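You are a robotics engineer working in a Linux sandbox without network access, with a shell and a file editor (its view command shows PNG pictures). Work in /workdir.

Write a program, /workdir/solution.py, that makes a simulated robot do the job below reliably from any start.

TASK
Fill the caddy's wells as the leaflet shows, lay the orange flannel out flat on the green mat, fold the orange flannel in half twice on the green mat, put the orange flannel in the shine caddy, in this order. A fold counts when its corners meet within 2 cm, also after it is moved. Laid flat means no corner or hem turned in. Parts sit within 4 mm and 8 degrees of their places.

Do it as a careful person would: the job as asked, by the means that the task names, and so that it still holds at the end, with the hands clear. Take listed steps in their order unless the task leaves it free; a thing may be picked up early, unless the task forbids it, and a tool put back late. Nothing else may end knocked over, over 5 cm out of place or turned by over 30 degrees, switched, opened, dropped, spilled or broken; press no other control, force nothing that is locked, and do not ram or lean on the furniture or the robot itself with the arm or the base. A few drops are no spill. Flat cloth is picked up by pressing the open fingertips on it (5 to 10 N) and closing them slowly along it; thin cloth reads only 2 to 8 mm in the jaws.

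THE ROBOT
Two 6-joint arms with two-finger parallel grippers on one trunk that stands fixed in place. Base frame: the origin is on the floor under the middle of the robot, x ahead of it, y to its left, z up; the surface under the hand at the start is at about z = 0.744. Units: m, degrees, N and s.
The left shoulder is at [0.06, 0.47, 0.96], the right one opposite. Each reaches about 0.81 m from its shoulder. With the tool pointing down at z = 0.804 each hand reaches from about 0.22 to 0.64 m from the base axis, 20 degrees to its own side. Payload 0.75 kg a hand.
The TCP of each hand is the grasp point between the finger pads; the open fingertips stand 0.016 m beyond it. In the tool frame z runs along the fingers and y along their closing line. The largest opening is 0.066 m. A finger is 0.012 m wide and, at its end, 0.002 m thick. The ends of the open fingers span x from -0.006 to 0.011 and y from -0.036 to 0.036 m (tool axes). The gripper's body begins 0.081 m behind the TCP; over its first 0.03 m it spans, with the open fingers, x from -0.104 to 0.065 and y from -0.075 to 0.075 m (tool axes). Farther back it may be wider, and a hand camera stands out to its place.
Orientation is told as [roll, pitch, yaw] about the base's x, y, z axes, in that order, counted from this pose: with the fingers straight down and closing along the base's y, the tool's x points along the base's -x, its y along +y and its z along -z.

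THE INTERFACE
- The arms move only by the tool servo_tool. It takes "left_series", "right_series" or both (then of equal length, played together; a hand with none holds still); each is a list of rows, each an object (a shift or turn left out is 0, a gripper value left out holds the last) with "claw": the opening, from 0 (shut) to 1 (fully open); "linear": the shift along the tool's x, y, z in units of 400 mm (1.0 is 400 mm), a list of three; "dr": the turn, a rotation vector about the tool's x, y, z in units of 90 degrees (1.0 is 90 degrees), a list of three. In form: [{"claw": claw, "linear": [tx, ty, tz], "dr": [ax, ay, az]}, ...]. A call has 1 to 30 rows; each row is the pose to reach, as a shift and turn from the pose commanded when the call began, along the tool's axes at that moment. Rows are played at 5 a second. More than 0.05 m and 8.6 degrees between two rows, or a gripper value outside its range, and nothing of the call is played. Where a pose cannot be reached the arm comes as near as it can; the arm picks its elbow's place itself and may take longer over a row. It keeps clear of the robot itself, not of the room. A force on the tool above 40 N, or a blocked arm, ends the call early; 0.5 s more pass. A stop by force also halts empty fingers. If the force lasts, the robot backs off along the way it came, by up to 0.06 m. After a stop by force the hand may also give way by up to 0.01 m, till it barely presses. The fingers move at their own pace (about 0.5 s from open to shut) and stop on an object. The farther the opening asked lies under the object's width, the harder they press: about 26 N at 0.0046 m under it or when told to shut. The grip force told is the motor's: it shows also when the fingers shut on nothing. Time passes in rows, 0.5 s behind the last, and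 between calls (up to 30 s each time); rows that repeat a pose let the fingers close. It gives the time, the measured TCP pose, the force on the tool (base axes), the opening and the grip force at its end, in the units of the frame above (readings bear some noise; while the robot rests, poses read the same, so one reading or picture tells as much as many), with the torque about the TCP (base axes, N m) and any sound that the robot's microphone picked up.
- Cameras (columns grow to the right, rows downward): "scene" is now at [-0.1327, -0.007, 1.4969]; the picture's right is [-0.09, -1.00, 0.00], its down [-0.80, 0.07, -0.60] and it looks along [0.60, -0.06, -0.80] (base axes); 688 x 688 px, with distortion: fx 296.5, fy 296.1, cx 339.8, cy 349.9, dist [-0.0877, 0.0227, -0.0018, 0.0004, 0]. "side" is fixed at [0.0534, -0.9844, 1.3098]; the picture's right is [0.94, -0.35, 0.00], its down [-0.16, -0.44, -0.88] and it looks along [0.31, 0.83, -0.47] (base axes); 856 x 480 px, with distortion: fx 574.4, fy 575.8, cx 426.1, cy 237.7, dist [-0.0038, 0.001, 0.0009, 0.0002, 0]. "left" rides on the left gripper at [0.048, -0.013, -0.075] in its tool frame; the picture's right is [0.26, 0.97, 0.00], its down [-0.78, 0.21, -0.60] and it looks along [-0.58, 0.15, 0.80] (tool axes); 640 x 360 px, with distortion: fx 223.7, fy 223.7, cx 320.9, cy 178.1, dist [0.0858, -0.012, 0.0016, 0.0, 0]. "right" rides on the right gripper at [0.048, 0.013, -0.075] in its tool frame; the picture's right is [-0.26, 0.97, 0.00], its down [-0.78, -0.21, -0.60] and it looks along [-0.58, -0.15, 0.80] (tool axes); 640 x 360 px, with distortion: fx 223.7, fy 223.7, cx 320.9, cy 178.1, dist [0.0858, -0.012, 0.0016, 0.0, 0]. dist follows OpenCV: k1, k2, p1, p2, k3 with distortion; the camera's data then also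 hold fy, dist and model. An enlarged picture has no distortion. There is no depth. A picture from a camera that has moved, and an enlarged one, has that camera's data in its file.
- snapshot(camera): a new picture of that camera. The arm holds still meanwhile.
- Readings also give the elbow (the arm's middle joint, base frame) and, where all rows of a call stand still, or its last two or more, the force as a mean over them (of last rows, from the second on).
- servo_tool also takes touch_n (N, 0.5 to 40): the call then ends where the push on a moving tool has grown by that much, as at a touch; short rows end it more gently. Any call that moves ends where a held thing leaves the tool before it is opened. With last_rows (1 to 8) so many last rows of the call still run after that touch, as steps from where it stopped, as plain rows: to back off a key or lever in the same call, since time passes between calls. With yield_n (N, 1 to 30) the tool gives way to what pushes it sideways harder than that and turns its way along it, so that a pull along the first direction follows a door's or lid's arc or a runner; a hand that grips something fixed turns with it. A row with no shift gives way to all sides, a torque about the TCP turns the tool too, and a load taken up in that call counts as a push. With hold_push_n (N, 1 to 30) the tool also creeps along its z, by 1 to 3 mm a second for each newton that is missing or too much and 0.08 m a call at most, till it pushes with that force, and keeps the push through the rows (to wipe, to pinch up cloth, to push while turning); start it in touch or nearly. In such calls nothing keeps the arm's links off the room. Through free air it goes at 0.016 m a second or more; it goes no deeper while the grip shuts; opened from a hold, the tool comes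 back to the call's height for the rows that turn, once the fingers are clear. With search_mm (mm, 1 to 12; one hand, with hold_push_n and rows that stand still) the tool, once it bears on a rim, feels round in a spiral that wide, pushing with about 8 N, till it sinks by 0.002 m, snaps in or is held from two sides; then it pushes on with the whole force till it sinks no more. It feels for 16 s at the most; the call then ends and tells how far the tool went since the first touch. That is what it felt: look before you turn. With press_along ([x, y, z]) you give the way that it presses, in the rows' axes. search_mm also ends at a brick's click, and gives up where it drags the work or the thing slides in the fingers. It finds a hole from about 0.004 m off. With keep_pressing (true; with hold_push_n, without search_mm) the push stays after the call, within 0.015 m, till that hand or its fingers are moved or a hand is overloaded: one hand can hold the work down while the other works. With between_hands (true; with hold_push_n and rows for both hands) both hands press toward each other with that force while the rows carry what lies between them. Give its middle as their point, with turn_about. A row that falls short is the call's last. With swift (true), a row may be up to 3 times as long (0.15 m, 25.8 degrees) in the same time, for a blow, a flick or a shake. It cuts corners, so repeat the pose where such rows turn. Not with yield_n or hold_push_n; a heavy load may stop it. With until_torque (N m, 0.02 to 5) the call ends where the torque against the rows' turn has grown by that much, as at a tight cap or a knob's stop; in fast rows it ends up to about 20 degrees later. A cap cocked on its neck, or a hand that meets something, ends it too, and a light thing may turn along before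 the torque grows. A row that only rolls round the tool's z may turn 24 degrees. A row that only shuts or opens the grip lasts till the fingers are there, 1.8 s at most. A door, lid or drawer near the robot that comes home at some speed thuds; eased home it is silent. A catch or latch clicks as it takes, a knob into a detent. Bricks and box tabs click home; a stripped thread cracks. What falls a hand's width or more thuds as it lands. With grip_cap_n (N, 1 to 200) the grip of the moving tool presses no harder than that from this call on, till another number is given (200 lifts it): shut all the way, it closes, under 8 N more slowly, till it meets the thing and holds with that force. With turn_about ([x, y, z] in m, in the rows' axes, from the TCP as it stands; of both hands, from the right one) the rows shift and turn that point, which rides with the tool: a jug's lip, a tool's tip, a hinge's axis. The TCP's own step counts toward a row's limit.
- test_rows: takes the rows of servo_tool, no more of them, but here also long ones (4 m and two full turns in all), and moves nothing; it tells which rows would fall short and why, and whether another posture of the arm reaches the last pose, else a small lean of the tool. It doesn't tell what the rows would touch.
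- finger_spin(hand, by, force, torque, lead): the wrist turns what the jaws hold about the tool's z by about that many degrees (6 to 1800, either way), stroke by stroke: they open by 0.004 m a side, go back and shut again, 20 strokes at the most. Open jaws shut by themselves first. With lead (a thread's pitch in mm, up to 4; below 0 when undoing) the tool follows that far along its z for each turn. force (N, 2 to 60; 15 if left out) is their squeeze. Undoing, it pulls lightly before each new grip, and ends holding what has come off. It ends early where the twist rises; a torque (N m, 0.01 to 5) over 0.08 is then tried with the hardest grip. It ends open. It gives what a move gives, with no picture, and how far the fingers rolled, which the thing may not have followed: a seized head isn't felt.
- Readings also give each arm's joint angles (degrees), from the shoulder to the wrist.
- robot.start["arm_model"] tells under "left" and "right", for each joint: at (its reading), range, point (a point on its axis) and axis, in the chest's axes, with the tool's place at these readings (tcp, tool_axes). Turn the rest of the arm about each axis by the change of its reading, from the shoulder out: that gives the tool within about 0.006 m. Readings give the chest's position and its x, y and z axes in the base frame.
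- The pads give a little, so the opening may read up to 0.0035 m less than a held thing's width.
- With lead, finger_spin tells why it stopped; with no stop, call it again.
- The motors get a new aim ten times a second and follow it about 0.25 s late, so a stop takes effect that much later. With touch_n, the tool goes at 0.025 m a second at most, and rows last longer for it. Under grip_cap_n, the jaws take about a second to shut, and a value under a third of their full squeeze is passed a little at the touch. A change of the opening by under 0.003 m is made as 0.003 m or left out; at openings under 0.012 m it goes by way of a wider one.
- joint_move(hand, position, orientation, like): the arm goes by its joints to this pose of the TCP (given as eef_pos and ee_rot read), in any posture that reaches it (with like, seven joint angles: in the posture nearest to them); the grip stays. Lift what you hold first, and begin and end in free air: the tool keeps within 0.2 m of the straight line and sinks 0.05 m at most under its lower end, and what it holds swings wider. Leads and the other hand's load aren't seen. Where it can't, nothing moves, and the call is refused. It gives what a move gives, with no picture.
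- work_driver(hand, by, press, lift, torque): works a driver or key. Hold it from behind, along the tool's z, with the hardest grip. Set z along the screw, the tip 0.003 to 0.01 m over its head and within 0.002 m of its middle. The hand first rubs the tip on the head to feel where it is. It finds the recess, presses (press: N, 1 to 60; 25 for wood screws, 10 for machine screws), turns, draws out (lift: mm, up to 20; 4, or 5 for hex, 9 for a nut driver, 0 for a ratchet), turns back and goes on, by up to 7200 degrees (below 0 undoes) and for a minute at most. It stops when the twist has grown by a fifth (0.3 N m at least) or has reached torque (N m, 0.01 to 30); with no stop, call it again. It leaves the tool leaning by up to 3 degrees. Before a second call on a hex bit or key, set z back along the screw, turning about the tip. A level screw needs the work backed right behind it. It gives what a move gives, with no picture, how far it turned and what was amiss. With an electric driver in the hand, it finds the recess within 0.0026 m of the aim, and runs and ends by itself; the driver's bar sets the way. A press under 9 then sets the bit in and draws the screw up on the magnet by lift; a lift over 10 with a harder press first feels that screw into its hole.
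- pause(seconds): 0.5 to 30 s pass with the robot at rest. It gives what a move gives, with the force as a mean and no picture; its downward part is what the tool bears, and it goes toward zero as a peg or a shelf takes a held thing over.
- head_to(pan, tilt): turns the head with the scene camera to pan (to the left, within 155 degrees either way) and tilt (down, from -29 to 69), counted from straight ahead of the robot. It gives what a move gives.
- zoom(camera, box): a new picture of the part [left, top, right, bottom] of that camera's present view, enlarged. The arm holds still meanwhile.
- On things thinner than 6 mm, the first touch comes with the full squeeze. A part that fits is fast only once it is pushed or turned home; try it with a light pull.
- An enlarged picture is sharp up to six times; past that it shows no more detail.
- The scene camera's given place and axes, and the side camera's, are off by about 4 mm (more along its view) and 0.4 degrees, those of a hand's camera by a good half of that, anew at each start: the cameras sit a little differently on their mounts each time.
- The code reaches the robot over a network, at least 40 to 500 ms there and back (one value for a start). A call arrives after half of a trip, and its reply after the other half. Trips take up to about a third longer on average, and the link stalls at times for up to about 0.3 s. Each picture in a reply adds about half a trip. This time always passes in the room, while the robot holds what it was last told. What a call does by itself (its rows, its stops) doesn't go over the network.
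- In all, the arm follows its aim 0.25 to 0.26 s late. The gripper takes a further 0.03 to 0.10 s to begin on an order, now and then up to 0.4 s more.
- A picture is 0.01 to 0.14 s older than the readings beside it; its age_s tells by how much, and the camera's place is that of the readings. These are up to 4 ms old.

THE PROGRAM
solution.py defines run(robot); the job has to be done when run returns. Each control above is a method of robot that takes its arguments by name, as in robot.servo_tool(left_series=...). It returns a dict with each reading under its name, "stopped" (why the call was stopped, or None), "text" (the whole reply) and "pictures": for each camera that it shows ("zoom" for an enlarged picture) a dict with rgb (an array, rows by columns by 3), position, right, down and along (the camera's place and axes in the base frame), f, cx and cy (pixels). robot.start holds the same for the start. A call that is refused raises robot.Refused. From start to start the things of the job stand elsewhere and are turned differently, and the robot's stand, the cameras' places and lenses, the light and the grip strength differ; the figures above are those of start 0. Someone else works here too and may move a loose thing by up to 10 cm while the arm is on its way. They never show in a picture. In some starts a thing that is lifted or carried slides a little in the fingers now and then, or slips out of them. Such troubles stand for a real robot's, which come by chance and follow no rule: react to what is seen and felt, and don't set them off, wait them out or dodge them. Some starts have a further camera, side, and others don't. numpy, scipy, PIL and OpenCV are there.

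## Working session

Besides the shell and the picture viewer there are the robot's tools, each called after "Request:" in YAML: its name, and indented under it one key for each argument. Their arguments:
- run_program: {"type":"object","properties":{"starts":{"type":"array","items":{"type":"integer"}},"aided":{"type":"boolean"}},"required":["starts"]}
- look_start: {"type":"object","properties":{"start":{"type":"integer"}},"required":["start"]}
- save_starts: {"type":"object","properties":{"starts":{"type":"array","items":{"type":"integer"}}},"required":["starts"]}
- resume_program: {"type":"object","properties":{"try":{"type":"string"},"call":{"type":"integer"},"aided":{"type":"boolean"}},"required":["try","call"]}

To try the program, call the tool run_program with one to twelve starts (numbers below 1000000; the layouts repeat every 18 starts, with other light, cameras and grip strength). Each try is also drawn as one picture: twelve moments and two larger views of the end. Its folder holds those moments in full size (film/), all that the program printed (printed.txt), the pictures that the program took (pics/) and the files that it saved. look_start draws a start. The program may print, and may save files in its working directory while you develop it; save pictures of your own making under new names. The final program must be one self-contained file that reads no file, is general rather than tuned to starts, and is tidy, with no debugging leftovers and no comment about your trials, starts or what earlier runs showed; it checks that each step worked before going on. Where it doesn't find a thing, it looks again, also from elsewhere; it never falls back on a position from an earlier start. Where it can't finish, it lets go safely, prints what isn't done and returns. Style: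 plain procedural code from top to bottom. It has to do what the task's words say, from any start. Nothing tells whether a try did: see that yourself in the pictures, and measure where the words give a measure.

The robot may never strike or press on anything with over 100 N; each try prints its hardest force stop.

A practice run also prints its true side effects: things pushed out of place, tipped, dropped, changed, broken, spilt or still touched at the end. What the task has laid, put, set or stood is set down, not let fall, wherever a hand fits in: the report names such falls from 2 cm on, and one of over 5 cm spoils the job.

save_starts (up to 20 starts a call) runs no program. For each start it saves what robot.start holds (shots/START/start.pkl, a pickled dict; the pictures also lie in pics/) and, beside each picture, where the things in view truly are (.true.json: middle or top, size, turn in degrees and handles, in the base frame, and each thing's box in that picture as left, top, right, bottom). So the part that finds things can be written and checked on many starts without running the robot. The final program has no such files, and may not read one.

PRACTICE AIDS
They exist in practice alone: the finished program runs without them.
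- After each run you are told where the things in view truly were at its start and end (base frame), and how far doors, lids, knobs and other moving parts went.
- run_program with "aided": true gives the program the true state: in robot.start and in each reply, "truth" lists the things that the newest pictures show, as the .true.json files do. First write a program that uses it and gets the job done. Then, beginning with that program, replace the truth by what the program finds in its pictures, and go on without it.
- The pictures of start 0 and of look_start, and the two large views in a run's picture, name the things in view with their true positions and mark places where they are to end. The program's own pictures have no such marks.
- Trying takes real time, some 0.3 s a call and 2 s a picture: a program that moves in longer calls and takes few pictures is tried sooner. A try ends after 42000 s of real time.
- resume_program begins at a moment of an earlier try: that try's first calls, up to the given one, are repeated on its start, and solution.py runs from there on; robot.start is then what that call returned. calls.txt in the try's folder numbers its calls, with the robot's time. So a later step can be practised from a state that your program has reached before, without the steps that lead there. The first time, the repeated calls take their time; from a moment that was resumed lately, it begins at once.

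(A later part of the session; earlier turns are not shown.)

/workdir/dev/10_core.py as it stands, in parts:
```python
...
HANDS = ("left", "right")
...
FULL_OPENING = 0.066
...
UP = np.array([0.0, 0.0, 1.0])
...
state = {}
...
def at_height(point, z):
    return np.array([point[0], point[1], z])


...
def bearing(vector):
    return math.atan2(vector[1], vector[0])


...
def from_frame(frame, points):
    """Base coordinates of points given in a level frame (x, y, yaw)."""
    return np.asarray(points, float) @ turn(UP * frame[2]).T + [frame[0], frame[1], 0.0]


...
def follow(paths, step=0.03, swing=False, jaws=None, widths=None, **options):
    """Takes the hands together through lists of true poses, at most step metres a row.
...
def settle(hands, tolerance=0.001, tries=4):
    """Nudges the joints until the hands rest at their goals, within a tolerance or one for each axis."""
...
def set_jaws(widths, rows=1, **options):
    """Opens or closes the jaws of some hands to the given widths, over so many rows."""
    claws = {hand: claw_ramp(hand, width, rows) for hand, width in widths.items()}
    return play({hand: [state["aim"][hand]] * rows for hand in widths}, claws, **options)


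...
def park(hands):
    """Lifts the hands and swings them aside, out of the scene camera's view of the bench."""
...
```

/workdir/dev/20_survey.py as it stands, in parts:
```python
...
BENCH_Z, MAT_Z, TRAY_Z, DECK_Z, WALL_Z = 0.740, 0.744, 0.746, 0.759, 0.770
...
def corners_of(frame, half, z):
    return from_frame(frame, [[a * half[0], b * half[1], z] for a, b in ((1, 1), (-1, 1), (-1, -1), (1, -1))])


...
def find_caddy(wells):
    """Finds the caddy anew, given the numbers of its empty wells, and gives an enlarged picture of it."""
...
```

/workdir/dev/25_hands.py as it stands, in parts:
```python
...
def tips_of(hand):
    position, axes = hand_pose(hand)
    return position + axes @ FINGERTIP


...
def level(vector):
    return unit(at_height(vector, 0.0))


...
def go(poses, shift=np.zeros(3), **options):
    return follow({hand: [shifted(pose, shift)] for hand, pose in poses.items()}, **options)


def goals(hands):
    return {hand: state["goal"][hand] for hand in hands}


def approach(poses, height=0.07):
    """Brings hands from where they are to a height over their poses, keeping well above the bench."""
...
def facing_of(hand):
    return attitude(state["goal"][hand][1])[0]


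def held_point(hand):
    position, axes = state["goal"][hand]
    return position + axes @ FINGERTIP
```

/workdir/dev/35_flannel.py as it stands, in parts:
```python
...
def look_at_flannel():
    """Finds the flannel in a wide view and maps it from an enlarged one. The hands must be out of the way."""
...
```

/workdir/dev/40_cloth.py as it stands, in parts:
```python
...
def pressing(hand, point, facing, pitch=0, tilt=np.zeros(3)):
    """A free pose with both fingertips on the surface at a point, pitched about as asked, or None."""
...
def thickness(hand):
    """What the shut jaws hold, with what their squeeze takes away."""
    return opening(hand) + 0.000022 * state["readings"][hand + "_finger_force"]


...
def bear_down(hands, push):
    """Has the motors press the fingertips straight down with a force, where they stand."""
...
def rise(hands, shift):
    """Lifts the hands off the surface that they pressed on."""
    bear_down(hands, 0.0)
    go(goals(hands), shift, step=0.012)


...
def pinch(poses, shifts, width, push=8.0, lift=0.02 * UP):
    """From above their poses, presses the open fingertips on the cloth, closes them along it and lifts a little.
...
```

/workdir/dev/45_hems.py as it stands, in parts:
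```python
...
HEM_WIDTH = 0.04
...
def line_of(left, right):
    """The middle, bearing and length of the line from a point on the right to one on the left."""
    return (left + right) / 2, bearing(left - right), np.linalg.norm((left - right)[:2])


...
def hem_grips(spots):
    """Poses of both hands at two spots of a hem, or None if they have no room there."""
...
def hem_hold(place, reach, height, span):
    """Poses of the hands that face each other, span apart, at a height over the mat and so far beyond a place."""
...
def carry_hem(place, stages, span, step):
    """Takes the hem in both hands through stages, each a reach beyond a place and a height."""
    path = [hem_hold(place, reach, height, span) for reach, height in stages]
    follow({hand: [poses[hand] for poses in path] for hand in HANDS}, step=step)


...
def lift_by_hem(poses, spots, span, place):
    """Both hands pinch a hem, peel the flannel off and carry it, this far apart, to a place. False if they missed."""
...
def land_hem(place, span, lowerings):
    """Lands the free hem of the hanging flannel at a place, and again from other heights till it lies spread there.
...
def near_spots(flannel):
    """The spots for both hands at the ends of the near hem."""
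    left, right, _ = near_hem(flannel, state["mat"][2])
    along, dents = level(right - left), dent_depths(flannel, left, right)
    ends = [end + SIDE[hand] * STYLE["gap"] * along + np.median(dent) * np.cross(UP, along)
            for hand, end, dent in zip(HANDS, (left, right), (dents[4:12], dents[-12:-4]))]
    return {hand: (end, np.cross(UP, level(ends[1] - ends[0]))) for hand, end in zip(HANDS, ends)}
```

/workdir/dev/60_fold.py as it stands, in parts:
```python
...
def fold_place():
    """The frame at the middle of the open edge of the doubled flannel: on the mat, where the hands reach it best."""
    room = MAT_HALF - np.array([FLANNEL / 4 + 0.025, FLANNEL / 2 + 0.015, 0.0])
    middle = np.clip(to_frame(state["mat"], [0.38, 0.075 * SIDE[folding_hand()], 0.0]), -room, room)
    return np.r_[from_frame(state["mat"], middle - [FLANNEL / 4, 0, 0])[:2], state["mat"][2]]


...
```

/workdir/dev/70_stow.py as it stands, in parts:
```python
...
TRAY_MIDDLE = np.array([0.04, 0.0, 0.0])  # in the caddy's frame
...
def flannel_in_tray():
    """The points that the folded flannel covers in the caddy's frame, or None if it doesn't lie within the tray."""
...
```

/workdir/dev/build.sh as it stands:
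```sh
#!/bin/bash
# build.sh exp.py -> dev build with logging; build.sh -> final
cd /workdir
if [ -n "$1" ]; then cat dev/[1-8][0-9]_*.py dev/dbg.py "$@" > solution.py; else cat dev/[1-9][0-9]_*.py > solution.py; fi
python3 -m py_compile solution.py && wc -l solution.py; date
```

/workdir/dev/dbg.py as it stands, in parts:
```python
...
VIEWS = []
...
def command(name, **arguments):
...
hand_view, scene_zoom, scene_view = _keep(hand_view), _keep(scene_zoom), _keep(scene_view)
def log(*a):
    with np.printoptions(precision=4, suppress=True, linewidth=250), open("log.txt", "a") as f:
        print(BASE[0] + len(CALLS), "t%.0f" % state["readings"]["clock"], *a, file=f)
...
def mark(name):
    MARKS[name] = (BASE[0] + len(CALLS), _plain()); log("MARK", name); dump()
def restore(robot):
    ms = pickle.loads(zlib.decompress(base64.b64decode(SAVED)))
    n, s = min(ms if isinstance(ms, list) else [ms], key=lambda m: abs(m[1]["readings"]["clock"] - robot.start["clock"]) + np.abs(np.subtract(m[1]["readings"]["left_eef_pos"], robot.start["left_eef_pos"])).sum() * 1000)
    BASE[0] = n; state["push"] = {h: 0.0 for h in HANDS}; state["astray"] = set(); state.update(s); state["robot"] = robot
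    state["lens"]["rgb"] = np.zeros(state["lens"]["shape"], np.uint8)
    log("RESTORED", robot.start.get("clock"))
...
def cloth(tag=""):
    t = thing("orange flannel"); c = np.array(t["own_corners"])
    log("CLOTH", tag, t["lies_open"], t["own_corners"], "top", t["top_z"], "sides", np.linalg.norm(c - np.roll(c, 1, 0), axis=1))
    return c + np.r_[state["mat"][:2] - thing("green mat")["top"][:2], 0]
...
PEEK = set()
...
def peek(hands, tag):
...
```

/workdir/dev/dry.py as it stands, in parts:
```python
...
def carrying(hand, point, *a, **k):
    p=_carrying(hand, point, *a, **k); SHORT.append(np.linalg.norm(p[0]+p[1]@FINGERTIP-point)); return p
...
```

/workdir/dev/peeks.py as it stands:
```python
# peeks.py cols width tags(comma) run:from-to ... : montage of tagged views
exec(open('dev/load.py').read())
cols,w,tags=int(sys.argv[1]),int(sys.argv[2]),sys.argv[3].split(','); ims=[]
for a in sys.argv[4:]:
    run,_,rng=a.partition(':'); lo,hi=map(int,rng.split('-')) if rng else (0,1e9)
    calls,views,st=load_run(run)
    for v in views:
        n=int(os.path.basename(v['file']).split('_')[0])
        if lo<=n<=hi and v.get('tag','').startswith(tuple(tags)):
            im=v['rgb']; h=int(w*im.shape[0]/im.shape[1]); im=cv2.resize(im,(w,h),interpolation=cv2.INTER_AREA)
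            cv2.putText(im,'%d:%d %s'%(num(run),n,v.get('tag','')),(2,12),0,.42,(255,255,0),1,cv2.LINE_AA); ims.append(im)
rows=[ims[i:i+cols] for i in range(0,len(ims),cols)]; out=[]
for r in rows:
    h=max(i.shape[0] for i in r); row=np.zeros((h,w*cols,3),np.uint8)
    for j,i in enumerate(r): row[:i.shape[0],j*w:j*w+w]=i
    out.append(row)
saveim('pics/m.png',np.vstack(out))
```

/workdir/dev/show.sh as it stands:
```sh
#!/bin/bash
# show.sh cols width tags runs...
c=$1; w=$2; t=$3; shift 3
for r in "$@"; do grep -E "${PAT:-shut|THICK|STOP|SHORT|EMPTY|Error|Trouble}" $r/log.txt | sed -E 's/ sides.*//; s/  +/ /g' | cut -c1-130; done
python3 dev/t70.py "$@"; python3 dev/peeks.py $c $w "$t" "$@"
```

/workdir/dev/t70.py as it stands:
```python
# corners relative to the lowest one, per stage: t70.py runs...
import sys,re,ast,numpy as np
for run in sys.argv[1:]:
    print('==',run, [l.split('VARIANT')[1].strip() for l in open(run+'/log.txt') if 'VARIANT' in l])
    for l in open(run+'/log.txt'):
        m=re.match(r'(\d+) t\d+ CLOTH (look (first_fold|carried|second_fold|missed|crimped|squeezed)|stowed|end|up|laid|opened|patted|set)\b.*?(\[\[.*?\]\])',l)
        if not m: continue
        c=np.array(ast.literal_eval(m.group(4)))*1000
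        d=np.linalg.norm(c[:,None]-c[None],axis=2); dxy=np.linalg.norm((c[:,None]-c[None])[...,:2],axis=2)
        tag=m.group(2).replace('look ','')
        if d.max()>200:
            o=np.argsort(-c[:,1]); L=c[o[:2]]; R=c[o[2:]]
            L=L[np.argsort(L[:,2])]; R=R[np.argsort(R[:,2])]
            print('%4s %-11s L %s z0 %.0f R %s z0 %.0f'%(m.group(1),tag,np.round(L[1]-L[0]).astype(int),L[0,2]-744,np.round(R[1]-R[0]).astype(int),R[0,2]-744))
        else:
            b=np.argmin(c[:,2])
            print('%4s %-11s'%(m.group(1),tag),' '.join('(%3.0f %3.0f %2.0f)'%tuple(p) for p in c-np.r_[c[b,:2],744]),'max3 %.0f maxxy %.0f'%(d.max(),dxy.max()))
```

Request:
resume_program:
  try: "080_start3"
  call: 346
  aided: true

```text
start 3: the program ran to its end; ended at 539 s after 36 calls; force stops 0; side effects: none; picture: runs/083_start3/film.png
truly, at the start (base frame, m): wax tin middle [0.38, 0.354, 0.753], turned -11.0 degrees; dauber middle [0.336, 0.139, 0.779], turned -23.0 degrees; cream jar middle [0.301, 0.279, 0.764], turned 109.0 degrees; edge dye bottle middle [0.296, 0.374, 0.777], turned -120.0 degrees; orange flannel middle [0.579, 0.285, 0.755], its own corners [[0.613, 0.268, 0.741], [0.58, 0.194, 0.741], [0.61, 0.187, 0.741], [0.486, 0.32, 0.741]], 35% lying open; green mat top [0.445, -0.085, 0.744], turned -90.0 degrees; caddy top [0.475, -0.41, 0.746], turned -90.0 degrees; steel shank middle [0.38, 0.523, 0.76], turned 0.0 degrees; heel dowel middle [0.473, 0.525, 0.769], turned 0.0 degrees; heel dowel middle [0.518, 0.525, 0.769], turned 0.0 degrees; rubber top piece middle [0.344, 0.585, 0.762], turned 0.0 degrees; cork filler middle [0.447, 0.586, 0.76], turned 0.0 degrees; toe plate middle [0.541, 0.585, 0.761],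 turned 0.0 degrees
truly, at the end (base frame, m): wax tin middle [0.332, -0.326, 0.759], turned -48.0 degrees; dauber middle [0.33, -0.39, 0.785], turned -29.0 degrees; cream jar middle [0.331, -0.448, 0.77], turned -50.0 degrees; edge dye bottle middle [0.33, -0.506, 0.783], turned 73.0 degrees; orange flannel middle [0.465, -0.409, 0.75], its own corners [[0.405, -0.336, 0.747], [0.407, -0.341, 0.763], [0.376, -0.376, 0.755], [0.411, -0.338, 0.747]], 29% lying open; green mat top [0.445, -0.085, 0.744], turned -90.0 degrees; caddy top [0.475, -0.41, 0.746], turned -90.0 degrees; rubber top piece middle [0.344, 0.585, 0.762], turned 0.0 degrees; dark heel lift middle [0.344, 0.673, 0.761], turned 0.0 degrees; steel shank middle [0.38, 0.523, 0.76], turned 0.0 degrees; cork filler middle [0.447, 0.586, 0.76], turned 0.0 degrees; dark heel lift middle [0.444, 0.673, 0.761], turned 0.0 degrees; parts board middle [0.445, 0.665, 0.756], turned -90.0 degrees; heel dowel middle [0.473, 0.525, 0.769], turned 0.0 degrees; leather sole middle [0.445, 0.773, 0.768], turned 0.0 degrees; heel dowel middle [0.518, 0.525, 0.769], turned 0.0 degrees
```

```bash
cd /workdir && dev/show.sh 4 400 "s ,look near,look hang,look laid,look opened,look tray" runs/083_start3
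```

```text
361 t511 STOPPED servo_tool stopped in row 10 (right hand): the held thing left the tool; the commanded pose is now the measured o
363 t515 STOPPED servo_tool stopped in row 6 (right hand): the held thing left the tool; the commanded pose is now the measured on
366 t519 shut right [ 0.371 -0.0705 0.7483] miss [1.5 2.1 0.8] lean 0 Fz 12.7 w 0.0036 27.7
369 t521 THICK 0.0040
== runs/083_start3 []
 370 laid        (  0   0  1) (  4  -5 18) (-10 -30 19) (  9  -2  1) max3 38 maxxy 34
 372 laid        (  0   0  1) (  4  -1 12) (-20 -28 17) (  9  -1  1) max3 43 maxxy 40
 374 laid        (  0   0  3) (  3  -6 18) (-25 -41 10) (  7  -2  3) max3 51 maxxy 50
 376 laid        (  0   0  3) (  3  -5 18) (-27 -41 13) (  7  -1  3) max3 53 maxxy 52
 382 stowed      (  0   0  3) (  2  -5 19) (-29 -40 11) (  6  -2  3) max3 52 maxxy 52
```

View /workdir/pics/m.png

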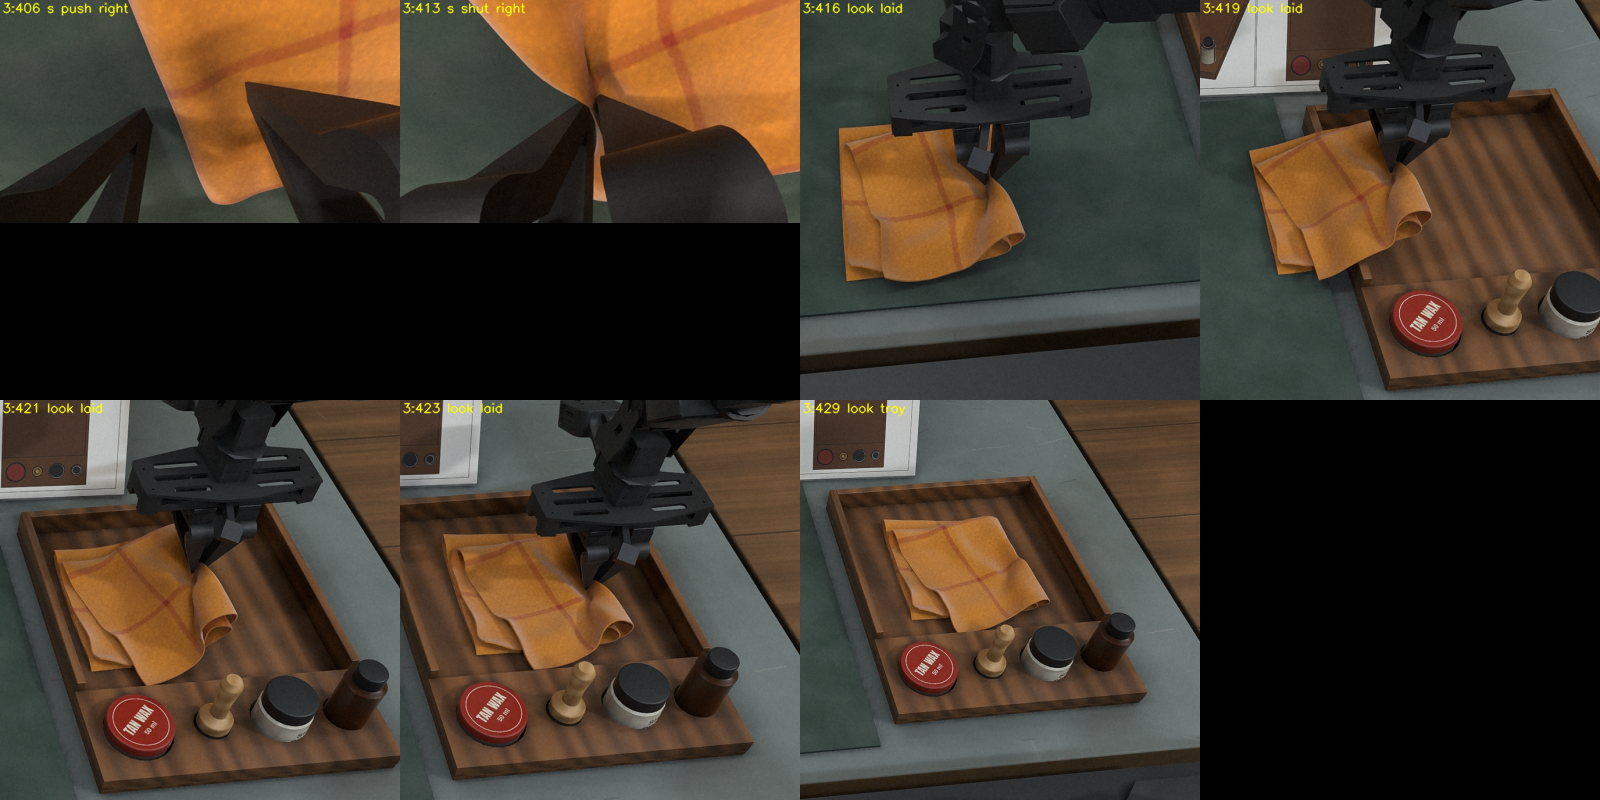

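```bash
cd /workdir
cat > dev/e44.py <<'EOF'

def stow2(flannel, kind, high=0.05):
    near, corner = flannel["box"][2], flannel["box"][3]
    along = level(corner - near); way = np.cross(UP, along)
    if kind == "straddle":
        inward = level(way - along)
        pose, shift, width = pressing("right", corner + 0.026 * inward, bearing(-inward)), 0 * way, FULL_OPENING
    elif kind == "spine":
        width = 0.042
        pose, shift = pressing("right", corner - 0.014 * along + (0.03 - width / 2) * way, bearing(along), 0, 3.0 * way), (width / 2 - 0.002) * way
    elif kind == "diagonal":
        width, inward = 0.05, level(way - along)
        pose, shift = pressing("right", corner + (0.042 - width / 2) * inward, bearing(along + way), 0, 3.0 * inward), (width / 2 - 0.002) * inward
    approach({"right": pose})
    if not pinch({"right": pose}, {"right": shift}, width, 9.0, 0.012 * UP):
        log("EMPTY"); return
    log("THICK %.4f" % thickness("right")); peek(["right"], "laid")
    start, facing = held_point("right"), facing_of("right")
    def over_tray(side, height, turn=-0.6):
        return carrying("right", from_frame(state["caddy"], TRAY_MIDDLE + [0.012, side, TRAY_Z + height]), facing + turn)
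    first = from_frame(state["caddy"], TRAY_MIDDLE + [0.012, 0.2, 0.0])
    follow({"right": [carrying("right", at_height(first, MAT_Z + 0.025), facing - 0.2), over_tray(0.15, high, -0.4), over_tray(0.08, high)]}, step=0.012)
    peek(["right"], "laid")
    follow({"right": [over_tray(0.0, high)]}, step=0.012)
    peek(["right"], "laid")
    follow({"right": [over_tray(-0.05, 0.03), over_tray(-0.07, 0.008)]}, step=0.012)
    peek(["right"], "laid")
    set_jaws({"right": 0.03}, 4)
    go(goals(["right"]), 0.09 * UP, step=0.015)
    park(HANDS)
    flannel_in_tray(); cloth("stowed")

@guarded
def run(robot):
    restore(robot); PEEK.update(["laid", "opened", "hang", "shut"])
    set_jaws({h: 0.05 for h in HANDS}, 1, grip_cap_n=200)
    find_caddy([])
    stow2(look_at_flannel(), "straddle")
EOF
dev/build.sh dev/_state.py dev/e44.py
```

```text
2381 solution.py
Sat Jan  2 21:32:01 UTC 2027
```

Request:
resume_program:
  try: "080_start3"
  call: 346
  aided: true

```text
start 3: the program ran to its end; ended at 548 s after 37 calls; force stops 0; side effects: none; picture: runs/084_start3/film.png
truly, at the start (base frame, m): wax tin middle [0.38, 0.354, 0.753], turned -11.0 degrees; dauber middle [0.336, 0.139, 0.779], turned -23.0 degrees; cream jar middle [0.301, 0.279, 0.764], turned 109.0 degrees; edge dye bottle middle [0.296, 0.374, 0.777], turned -120.0 degrees; orange flannel middle [0.579, 0.285, 0.755], its own corners [[0.613, 0.268, 0.741], [0.58, 0.194, 0.741], [0.61, 0.187, 0.741], [0.486, 0.32, 0.741]], 35% lying open; green mat top [0.445, -0.085, 0.744], turned -90.0 degrees; caddy top [0.475, -0.41, 0.746], turned -90.0 degrees; steel shank middle [0.38, 0.523, 0.76], turned 0.0 degrees; heel dowel middle [0.473, 0.525, 0.769], turned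 0.0 degrees; heel dowel middle [0.518, 0.525, 0.769], turned 0.0 degrees; rubber top piece middle [0.344, 0.585, 0.762], turned 0.0 degrees; cork filler middle [0.447, 0.586, 0.76], turned 0.0 degrees; toe plate middle [0.541, 0.585, 0.761], turned 0.0 degrees
truly, at the end (base frame, m): wax tin middle [0.332, -0.326, 0.759], turned -48.0 degrees; dauber middle [0.33, -0.39, 0.785], turned -29.0 degrees; cream jar middle [0.331, -0.448, 0.77], turned -50.0 degrees; edge dye bottle middle [0.33, -0.506, 0.783], turned 73.0 degrees; orange flannel middle [0.477, -0.402, 0.751], its own corners [[0.476, -0.307, 0.749], [0.473, -0.314, 0.761], [0.465, -0.315, 0.765], [0.478, -0.311, 0.748]], 26% lying open; green mat top [0.445, -0.085, 0.744], turned -90.0 degrees; caddy top [0.475, -0.41, 0.746], turned -90.0 degrees; rubber top piece middle [0.344, 0.585, 0.762], turned 0.0 degrees; dark heel lift middle [0.344, 0.673, 0.761], turned 0.0 degrees; steel shank middle [0.38, 0.523, 0.76], turned 0.0 degrees; cork filler middle [0.447, 0.586, 0.76], turned 0.0 degrees; dark heel lift middle [0.444, 0.673, 0.761], turned 0.0 degrees; parts board middle [0.445, 0.665, 0.756], turned -90.0 degrees; heel dowel middle [0.473, 0.525, 0.769], turned 0.0 degrees; leather sole middle [0.445, 0.773, 0.768], turned 0.0 degrees; heel dowel middle [0.518, 0.525, 0.769], turned 0.0 degrees
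```

```bash
cd /workdir && sed -i 's/look_at_flannel(), "straddle"/look_at_flannel(), "spine"/' dev/e44.py; dev/build.sh dev/_state.py dev/e44.py
```

```text
2381 solution.py
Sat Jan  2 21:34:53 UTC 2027
```

Request:
resume_program:
  try: "080_start3"
  call: 346
  aided: true

```text
start 3: the program ran to its end; ended at 536 s after 33 calls; force stops 0; side effects: none; picture: runs/085_start3/film.png
truly, at the start (base frame, m): wax tin middle [0.38, 0.354, 0.753], turned -11.0 degrees; dauber middle [0.336, 0.139, 0.779], turned -23.0 degrees; cream jar middle [0.301, 0.279, 0.764], turned 109.0 degrees; edge dye bottle middle [0.296, 0.374, 0.777], turned -120.0 degrees; orange flannel middle [0.579, 0.285, 0.755], its own corners [[0.613, 0.268, 0.741], [0.58, 0.194, 0.741], [0.61, 0.187, 0.741], [0.486, 0.32, 0.741]], 35% lying open; green mat top [0.445, -0.085, 0.744], turned -90.0 degrees; caddy top [0.475, -0.41, 0.746], turned -90.0 degrees; steel shank middle [0.38, 0.523, 0.76], turned 0.0 degrees; heel dowel middle [0.473, 0.525, 0.769], turned 0.0 degrees; heel dowel middle [0.518, 0.525, 0.769], turned 0.0 degrees; rubber top piece middle [0.344, 0.585, 0.762], turned 0.0 degrees; cork filler middle [0.447, 0.586, 0.76], turned 0.0 degrees; toe plate middle [0.541, 0.585, 0.761], turned 0.0 degrees
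truly, at the end (base frame, m): wax tin middle [0.332, -0.326, 0.759], turned -48.0 degrees; dauber middle [0.33, -0.39, 0.785], turned -29.0 degrees; cream jar middle [0.331, -0.448, 0.77], turned -50.0 degrees; edge dye bottle middle [0.33, -0.506, 0.783], turned 73.0 degrees; orange flannel middle [0.465, -0.397, 0.75], its own corners [[0.448, -0.303, 0.75], [0.456, -0.311, 0.761], [0.453, -0.311, 0.763], [0.449, -0.306, 0.748]], 27% lying open; green mat top [0.445, -0.085, 0.744], turned -90.0 degrees; caddy top [0.475, -0.41, 0.746], turned -90.0 degrees; rubber top piece middle [0.344, 0.585, 0.762], turned 0.0 degrees; dark heel lift middle [0.344, 0.673, 0.761], turned 0.0 degrees; steel shank middle [0.38, 0.523, 0.76], turned 0.0 degrees; cork filler middle [0.447, 0.586, 0.76], turned 0.0 degrees; dark heel lift middle [0.444, 0.673, 0.761], turned 0.0 degrees; parts board middle [0.445, 0.665, 0.756], turned -90.0 degrees; heel dowel middle [0.473, 0.525, 0.769], turned 0.0 degrees; leather sole middle [0.445, 0.773, 0.768], turned 0.0 degrees; heel dowel middle [0.518, 0.525, 0.769], turned 0.0 degrees
```

```bash
cd /workdir && sed -i 's/look_at_flannel(), "spine"/look_at_flannel(), "diagonal"/' dev/e44.py; dev/build.sh dev/_state.py dev/e44.py
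```

```text
2381 solution.py
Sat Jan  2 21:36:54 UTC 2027
```

Request:
resume_program:
  try: "080_start3"
  call: 346
  aided: true

```text
start 3: the program ran to its end; ended at 534 s after 30 calls; force stops 0; side effects: none; picture: runs/086_start3/film.png
truly, at the start (base frame, m): wax tin middle [0.38, 0.354, 0.753], turned -11.0 degrees; dauber middle [0.336, 0.139, 0.779], turned -23.0 degrees; cream jar middle [0.301, 0.279, 0.764], turned 109.0 degrees; edge dye bottle middle [0.296, 0.374, 0.777], turned -120.0 degrees; orange flannel middle [0.579, 0.285, 0.755], its own corners [[0.613, 0.268, 0.741], [0.58, 0.194, 0.741], [0.61, 0.187, 0.741], [0.486, 0.32, 0.741]], 35% lying open; green mat top [0.445, -0.085, 0.744], turned -90.0 degrees; caddy top [0.475, -0.41, 0.746], turned -90.0 degrees; steel shank middle [0.38, 0.523, 0.76], turned 0.0 degrees; heel dowel middle [0.473, 0.525, 0.769], turned 0.0 degrees; heel dowel middle [0.518, 0.525, 0.769], turned 0.0 degrees; rubber top piece middle [0.344, 0.585, 0.762], turned 0.0 degrees; cork filler middle [0.447, 0.586, 0.76], turned 0.0 degrees; toe plate middle [0.541, 0.585, 0.761], turned 0.0 degrees
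truly, at the end (base frame, m): wax tin middle [0.332, -0.326, 0.759], turned -48.0 degrees; dauber middle [0.33, -0.39, 0.785], turned -29.0 degrees; cream jar middle [0.331, -0.448, 0.77], turned -50.0 degrees; edge dye bottle middle [0.33, -0.506, 0.783], turned 73.0 degrees; orange flannel middle [0.47, -0.409, 0.75], its own corners [[0.458, -0.314, 0.75], [0.461, -0.322, 0.763], [0.456, -0.326, 0.763], [0.458, -0.317, 0.748]], 27% lying open; green mat top [0.445, -0.085, 0.744], turned -90.0 degrees; caddy top [0.475, -0.41, 0.746], turned -90.0 degrees; rubber top piece middle [0.344, 0.585, 0.762], turned 0.0 degrees; dark heel lift middle [0.344, 0.673, 0.761], turned 0.0 degrees; steel shank middle [0.38, 0.523, 0.76], turned 0.0 degrees; cork filler middle [0.447, 0.586, 0.76], turned 0.0 degrees; dark heel lift middle [0.444, 0.673, 0.761], turned 0.0 degrees; parts board middle [0.445, 0.665, 0.756], turned -90.0 degrees; heel dowel middle [0.473, 0.525, 0.769], turned 0.0 degrees; leather sole middle [0.445, 0.773, 0.768], turned 0.0 degrees; heel dowel middle [0.518, 0.525, 0.769], turned 0.0 degrees
```

```bash
cd /workdir && dev/show.sh 5 340 "look laid,look tray" runs/08[456]_start3
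```

```text
360 t511 STOPPED servo_tool stopped in row 7 (right hand): the held thing left the tool; the commanded pose is now the measured on
362 t516 STOPPED servo_tool stopped in row 7 (right hand): the held thing left the tool; the commanded pose is now the measured on
364 t521 STOPPED servo_tool stopped in row 8 (right hand): the held thing left the tool; the commanded pose is now the measured on
367 t525 shut right [ 0.4235 -0.0655 0.7456] miss [ 1.5 -0.9 -1.8] lean 0 Fz 10.8 w 0.0017 28.4
370 t527 THICK 0.0023
360 t512 STOPPED servo_tool stopped in row 13 (right hand): the held thing left the tool; the commanded pose is now the measured o
363 t515 shut right [ 0.4307 -0.0621 0.748 ] miss [ 4.6 -7. 0.5] lean 3 Fz 11.0 w 0.0026 28.0
366 t517 THICK 0.0032
361 t514 shut right [ 0.4191 -0.0617 0.7486] miss [ 7.2 -6.7 1.1] lean 3 Fz 10.1 w 0.0037 6.1
364 t516 THICK 0.0037
== runs/084_start3 []
 371 laid        (  0   0  1) (  3  -3 16) (  1  -7 17) (  8  -2  1) max3 18 maxxy 9
 373 laid        (  0   0  1) (  0  -5 15) ( -4  -6 16) (  5  -7  1) max3 18 maxxy 9
 375 laid        ( -3   2 46) ( -7  -8 45) (-16 -13 48) (  0   0 37) max3 23 maxxy 21
 377 laid        (  0   0  4) ( -4  -7 18) (-11  -8 22) (  2  -4  4) max3 23 maxxy 14
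 383 stowed      ( -2   4  5) ( -5  -3 17) (-13  -4 21) (  0   0  4) max3 22 maxxy 14
== runs/085_start3 []
 367 laid        (  0   0  1) ( 10  -2 15) (  7  -5 17) (  8  -3  1) max3 18 maxxy 10
 369 laid        (  0   0  1) (  7  -6 14) (  3  -7 16) (  5  -5  1) max3 17 maxxy 9
 371 laid        ( -2  -2 50) (  5 -15 48) (  2 -23 50) (  0   0 41) max3 25 maxxy 23
 373 laid        ( -1   4  6) (  7  -5 17) (  4  -5 19) (  0   0  4) max3 17 maxxy 12
 379 stowed      ( -1   3  6) (  7  -5 17) (  4  -5 19) (  0   0  4) max3 16 maxxy 11
== runs/086_start3 []
 365 laid        (  0   0  1) (  4  -3 16) (  3  -7 17) (  8  -2  1) max3 18 maxxy 8
 367 laid        (  0   0  1) (  2  -7 15) ( -2 -10 16) (  5  -6  1) max3 18 maxxy 10
 369 laid        ( -2   1 43) (  1  -5 42) ( -4  -8 44) (  0   0 35) max3 13 maxxy 9
 371 laid        (  0   3  6) (  3  -5 19) ( -2  -9 19) (  0   0  4) max3 18 maxxy 12
 376 stowed      (  0   3  6) (  3  -5 19) ( -2  -9 19) (  0   0  4) max3 18 maxxy 12
```

View /workdir/pics/m.png

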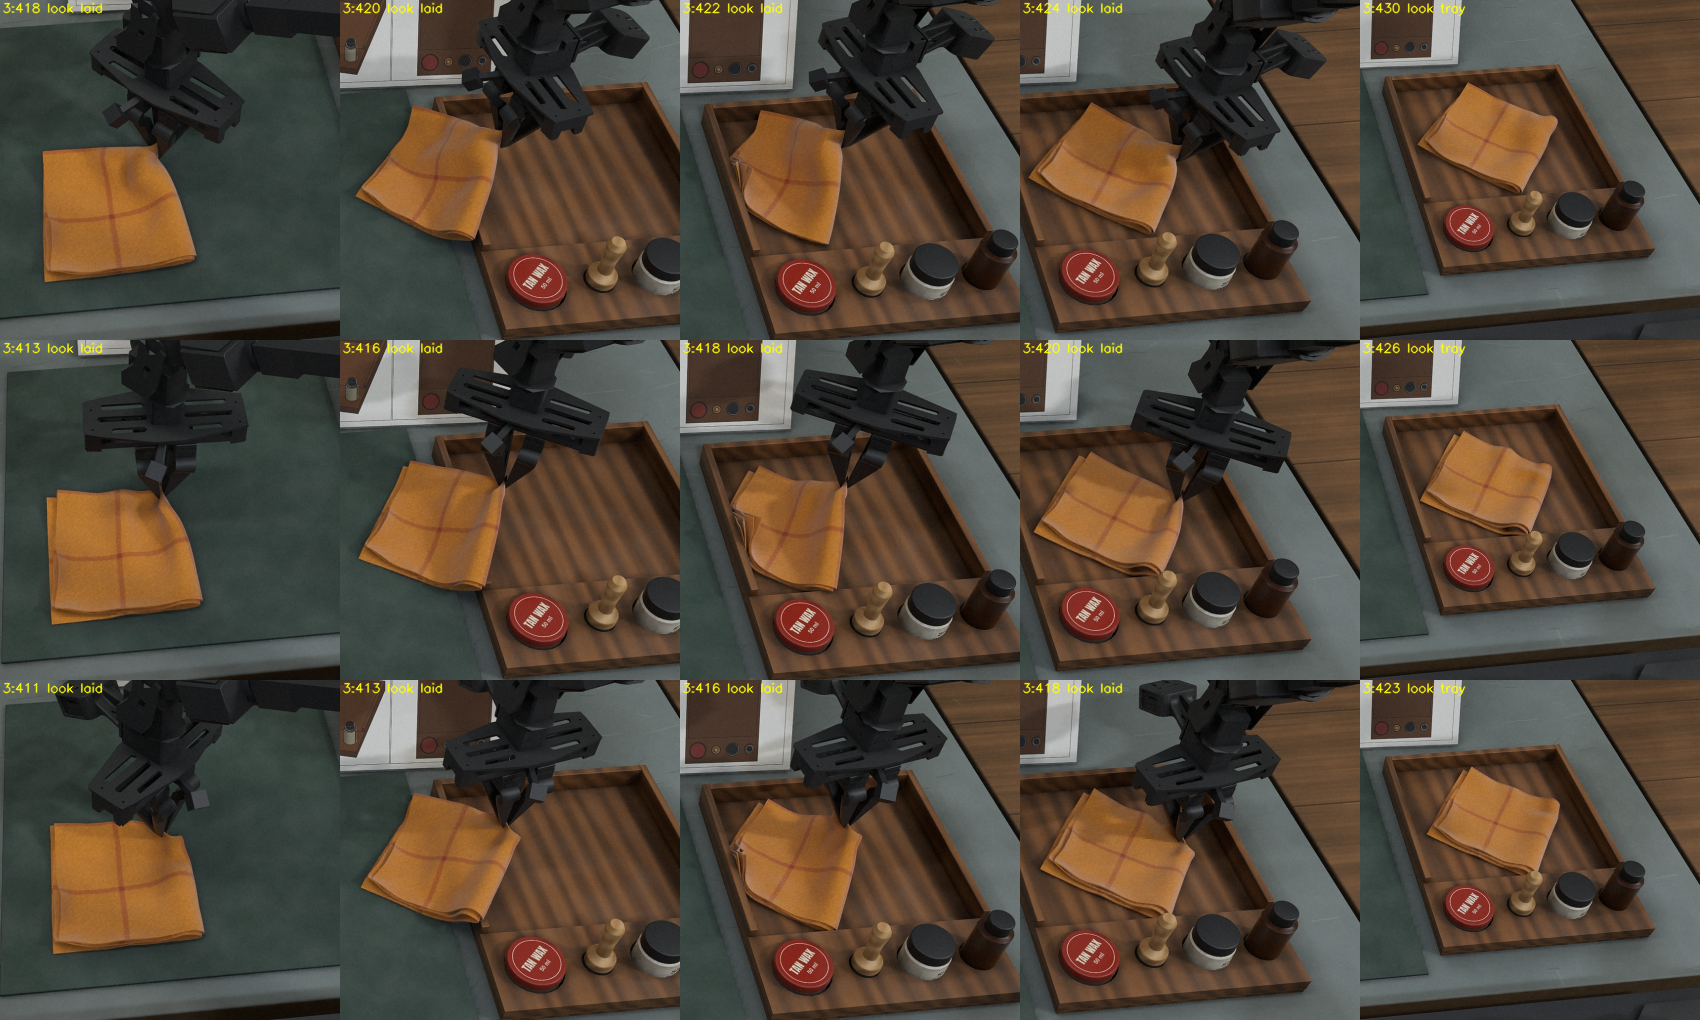

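```bash
cd /workdir
cp dev/e44.py dev/old_stow_e44.py; cat > dev/e45.py <<'EOF'

def pat2(point, facing, seconds, push, tag, slide=None):
    pose = pressing("right", point, facing)
    approach({"right": pose}, 0.06)
    go({"right": pose}, 0.04 * UP, step=0.02, jaws=0.0)
    go({"right": pose}, 0.003 * UP, step=0.006)
    bear_down(["right"], push)
    command("pause", seconds=seconds)
    if slide is not None: go({"right": pose}, 0.003 * UP + slide, step=0.004)
    rise(["right"], 0.06 * UP)
    scene_zoom(corners_of([point[0], point[1], 0], (0.07, 0.07), MAT_Z)); VIEWS[-1][1]["tag"] = "look patted"; cloth("patted " + tag)

@guarded
def run(robot):
    restore(robot)
    set_jaws({h: 0.05 for h in HANDS}, 1, grip_cap_n=200)
    b = look_at_flannel()["box"]
    c, ex, ey = b[1], level(b[0] - b[1]), level(b[2] - b[1])
    pat2(c + 0.012 * ex + 0.012 * ey, 0.0, 0.5, 10, "a")
    pat2(c + 0.012 * ex + 0.012 * ey, 0.0, 15, 10, "b")
    pat2(c + 0.012 * ex + 0.027 * ey, 0.0, 0.5, 20, "c")
    pat2(c + 0.04 * ex + 0.012 * ey, 0.0, 0.5, 10, "d")
    pat2(c + 0.04 * ex + 0.027 * ey, 0.0, 0.5, 20, "e")
    pat2(c + 0.012 * ex + 0.012 * ey, 0.0, 0.5, 20, "f")
EOF
dev/build.sh dev/_state.py dev/e45.py
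```

```text
2367 solution.py
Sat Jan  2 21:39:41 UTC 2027
```

Request:
resume_program:
  try: "080_start3"
  call: 346
  aided: true

```text
start 3: the program ran to its end; ended at 576 s after 51 calls; force stops 0; side effects: none; picture: runs/087_start3/film.png
truly, at the start (base frame, m): wax tin middle [0.38, 0.354, 0.753], turned -11.0 degrees; dauber middle [0.336, 0.139, 0.779], turned -23.0 degrees; cream jar middle [0.301, 0.279, 0.764], turned 109.0 degrees; edge dye bottle middle [0.296, 0.374, 0.777], turned -120.0 degrees; orange flannel middle [0.579, 0.285, 0.755], its own corners [[0.613, 0.268, 0.741], [0.58, 0.194, 0.741], [0.61, 0.187, 0.741], [0.486, 0.32, 0.741]], 35% lying open; green mat top [0.445, -0.085, 0.744], turned -90.0 degrees; caddy top [0.475, -0.41, 0.746], turned -90.0 degrees; steel shank middle [0.38, 0.523, 0.76], turned 0.0 degrees; heel dowel middle [0.473, 0.525, 0.769], turned 0.0 degrees; heel dowel middle [0.518, 0.525, 0.769], turned 0.0 degrees; rubber top piece middle [0.344, 0.585, 0.762], turned 0.0 degrees; cork filler middle [0.447, 0.586, 0.76], turned 0.0 degrees; toe plate middle [0.541, 0.585, 0.761], turned 0.0 degrees
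truly, at the end (base frame, m): wax tin middle [0.332, -0.326, 0.759], turned -48.0 degrees; dauber middle [0.33, -0.39, 0.785], turned -29.0 degrees; cream jar middle [0.331, -0.448, 0.77], turned -50.0 degrees; edge dye bottle middle [0.33, -0.506, 0.783], turned 73.0 degrees; orange flannel middle [0.361, -0.014, 0.748], its own corners [[0.296, 0.055, 0.745], [0.299, 0.052, 0.758], [0.296, 0.048, 0.76], [0.305, 0.053, 0.745]], 25% lying open; green mat top [0.445, -0.085, 0.744], turned -90.0 degrees; caddy top [0.475, -0.41, 0.746], turned -90.0 degrees; rubber top piece middle [0.344, 0.585, 0.762], turned 0.0 degrees; dark heel lift middle [0.344, 0.673, 0.761], turned 0.0 degrees; steel shank middle [0.38, 0.523, 0.76], turned 0.0 degrees; cork filler middle [0.447, 0.586, 0.76], turned 0.0 degrees; dark heel lift middle [0.444, 0.673, 0.761], turned 0.0 degrees; parts board middle [0.445, 0.665, 0.756], turned -90.0 degrees; heel dowel middle [0.473, 0.525, 0.769], turned 0.0 degrees; leather sole middle [0.445, 0.773, 0.768], turned 0.0 degrees; heel dowel middle [0.518, 0.525, 0.769], turned 0.0 degrees
```

```bash
cd /workdir && dev/show.sh 6 300 "look patted" runs/087_start3; grep patted runs/087_start3/log.txt | grep -o "top [0-9.]*" | xargs
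```

```text
== runs/087_start3 []
 357 patted      (  0   0  1) (  3  -2 14) (  1  -6 16) (  9  -1  1) max3 18 maxxy 9
 365 patted      (  0   0  1) (  3  -2 14) (  1  -6 16) (  9  -2  1) max3 17 maxxy 9
 373 patted      (  0   0  1) (  3  -3 14) (  0  -7 16) (  9  -2  1) max3 18 maxxy 10
 381 patted      (  0   0  1) (  4  -2 14) (  1  -6 16) (  9  -2  1) max3 17 maxxy 9
 389 patted      (  0   0  1) (  4  -2 14) (  1  -6 16) (  9  -2  1) max3 17 maxxy 9
 397 patted      (  0   0  1) (  3  -3 14) (  0  -7 16) (  9  -2  1) max3 18 maxxy 10
top 0.765 top 0.765 top 0.765 top 0.765 top 0.765 top 0.765
```

```bash
cd /workdir
cat > dev/e46.py <<'EOF'

def both(tag):
    for hand in HANDS:
        m = tips_of(hand); log(tag, hand, m)
    cloth("set " + tag)

def close_up(tag):
    for hand in HANDS:
        hand_view(hand, (160, 60, 480, 300)); VIEWS[-1][1]["tag"] = "s " + tag + " " + hand
    scene_zoom(corners_of([0.33, -0.07, 0], (0.17, 0.17), MAT_Z)); VIEWS[-1][1]["tag"] = "look set"
    both(tag)

@guarded
def run(robot):
    restore(robot)
    flannel = look_at_flannel()
    spots, place = near_spots(flannel), fold_place()
    poses, span = hem_grips(spots), line_of(spots["left"][0], spots["right"][0])[2]
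    lift_by_hem(poses, spots, span, place)
    free, track = land_hem(place, span, (0.0, 0.007, -0.005, 0.014))
    state["free"], state["span"] = free, span
    mark("free")
    carry_hem(free, [(0.1, 0.07), (0.065, 0.042), (0.038, 0.028), (0.018, 0.018)], span, 0.014)
    settle(HANDS, 0.001, 2)
    close_up("held")
    go(hem_hold(free, 0.018 - HEM_WIDTH / 2, 0.018, span), step=0.004, jaws=HEM_WIDTH)
    close_up("open")
    go(goals(HANDS), 0.045 * UP, step=0.02)
    close_up("up")
EOF
cp dev/_flat3.py dev/_state.py; dev/build.sh dev/_state.py dev/e46.py
```

```text
2372 solution.py
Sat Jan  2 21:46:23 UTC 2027
```

Request:
resume_program:
  try: "076_start3"
  call: 283
  aided: true

```text
start 3: the program ran to its end; ended at 432 s after 32 calls; force stops 0; side effects: none; picture: runs/088_start3/film.png
truly, at the start (base frame, m): wax tin middle [0.38, 0.354, 0.753], turned -11.0 degrees; dauber middle [0.336, 0.139, 0.779], turned -23.0 degrees; cream jar middle [0.301, 0.279, 0.764], turned 109.0 degrees; edge dye bottle middle [0.296, 0.374, 0.777], turned -120.0 degrees; orange flannel middle [0.579, 0.285, 0.755], its own corners [[0.613, 0.268, 0.741], [0.58, 0.194, 0.741], [0.61, 0.187, 0.741], [0.486, 0.32, 0.741]], 35% lying open; green mat top [0.445, -0.085, 0.744], turned -90.0 degrees; caddy top [0.475, -0.41, 0.746], turned -90.0 degrees; steel shank middle [0.38, 0.523, 0.76], turned 0.0 degrees; heel dowel middle [0.473, 0.525, 0.769], turned 0.0 degrees; heel dowel middle [0.518, 0.525, 0.769], turned 0.0 degrees; rubber top piece middle [0.344, 0.585, 0.762], turned 0.0 degrees; cork filler middle [0.447, 0.586, 0.76], turned 0.0 degrees; toe plate middle [0.541, 0.585, 0.761], turned 0.0 degrees
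truly, at the end (base frame, m): wax tin middle [0.332, -0.326, 0.759], turned -48.0 degrees; dauber middle [0.33, -0.39, 0.785], turned -29.0 degrees; cream jar middle [0.331, -0.448, 0.77], turned -50.0 degrees; edge dye bottle middle [0.33, -0.506, 0.783], turned 73.0 degrees; orange flannel middle [0.364, -0.081, 0.747], its own corners [[0.307, 0.057, 0.748], [0.302, -0.216, 0.749], [0.301, -0.22, 0.745], [0.307, 0.054, 0.745]], 50% lying open; green mat top [0.445, -0.085, 0.744], turned -90.0 degrees; caddy top [0.475, -0.41, 0.746], turned -90.0 degrees; shine caddy middle [0.435, -0.41, 0.756], turned -90.0 degrees; leaflet middle [0.728, -0.201, 0.873], turned -93.0 degrees
```

```bash
cd /workdir && PAT="held|open|shut| up |STOP|Error|FREE" dev/show.sh 3 520 "s ,look set" runs/088_start3
```

```text
295 t411 shut left [0.334 0.0718 0.7479] miss [-6. -0.1 -0.3] lean 14 Fz 7.4 w 0.0027 7.0
295 t411 shut right [ 0.3364 -0.1665 0.7477] miss [-1.3 2. -0.5] lean 14 Fz 8.8 w 0.0032 3.7
297 t414 up left [0.337 0.0686 0.7717] miss [-3.2 -3. 3.5] lean 14 Fz -4.4 w 0.0027 6.5
297 t414 up right [ 0.3385 -0.1649 0.7722] miss [0.6 3.2 3.9] lean 14 Fz -4.8 w 0.0029 3.1
301 t422 FREE [-0.0064 0.1358 -0.0063 -0.1401] flaw 0.005
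307 t428 held left [0.3235 0.044 0.7597]
307 t428 held right [ 0.3243 -0.1967 0.7612]
307 t428 CLOTH set held 0.46 [[0.32, 0.057, 0.757], [0.322, -0.214, 0.761], [0.302, -0.22, 0.746], [0.307, 0.054, 0.745]] top 0.77
311 t430 open left [0.3057 0.0448 0.7602]
311 t430 open right [ 0.3052 -0.1988 0.7622]
311 t430 CLOTH set open 0.5 [[0.307, 0.057, 0.748], [0.302, -0.216, 0.749], [0.301, -0.22, 0.745], [0.307, 0.054, 0.745]] top 0.76
315 t432 up left [0.3066 0.0421 0.8067]
315 t432 up right [ 0.3057 -0.1972 0.8092]
315 t432 CLOTH set up 0.5 [[0.307, 0.057, 0.748], [0.302, -0.216, 0.749], [0.301, -0.22, 0.745], [0.307, 0.054, 0.745]] top 0.761
== runs/088_start3 []
 307 set         L [13  3 12] z0 1 R [20  6 15] z0 2
 311 set         L [0 3 3] z0 1 R [1 4 4] z0 1
 315 set         L [0 3 3] z0 1 R [1 4 4] z0 1
```

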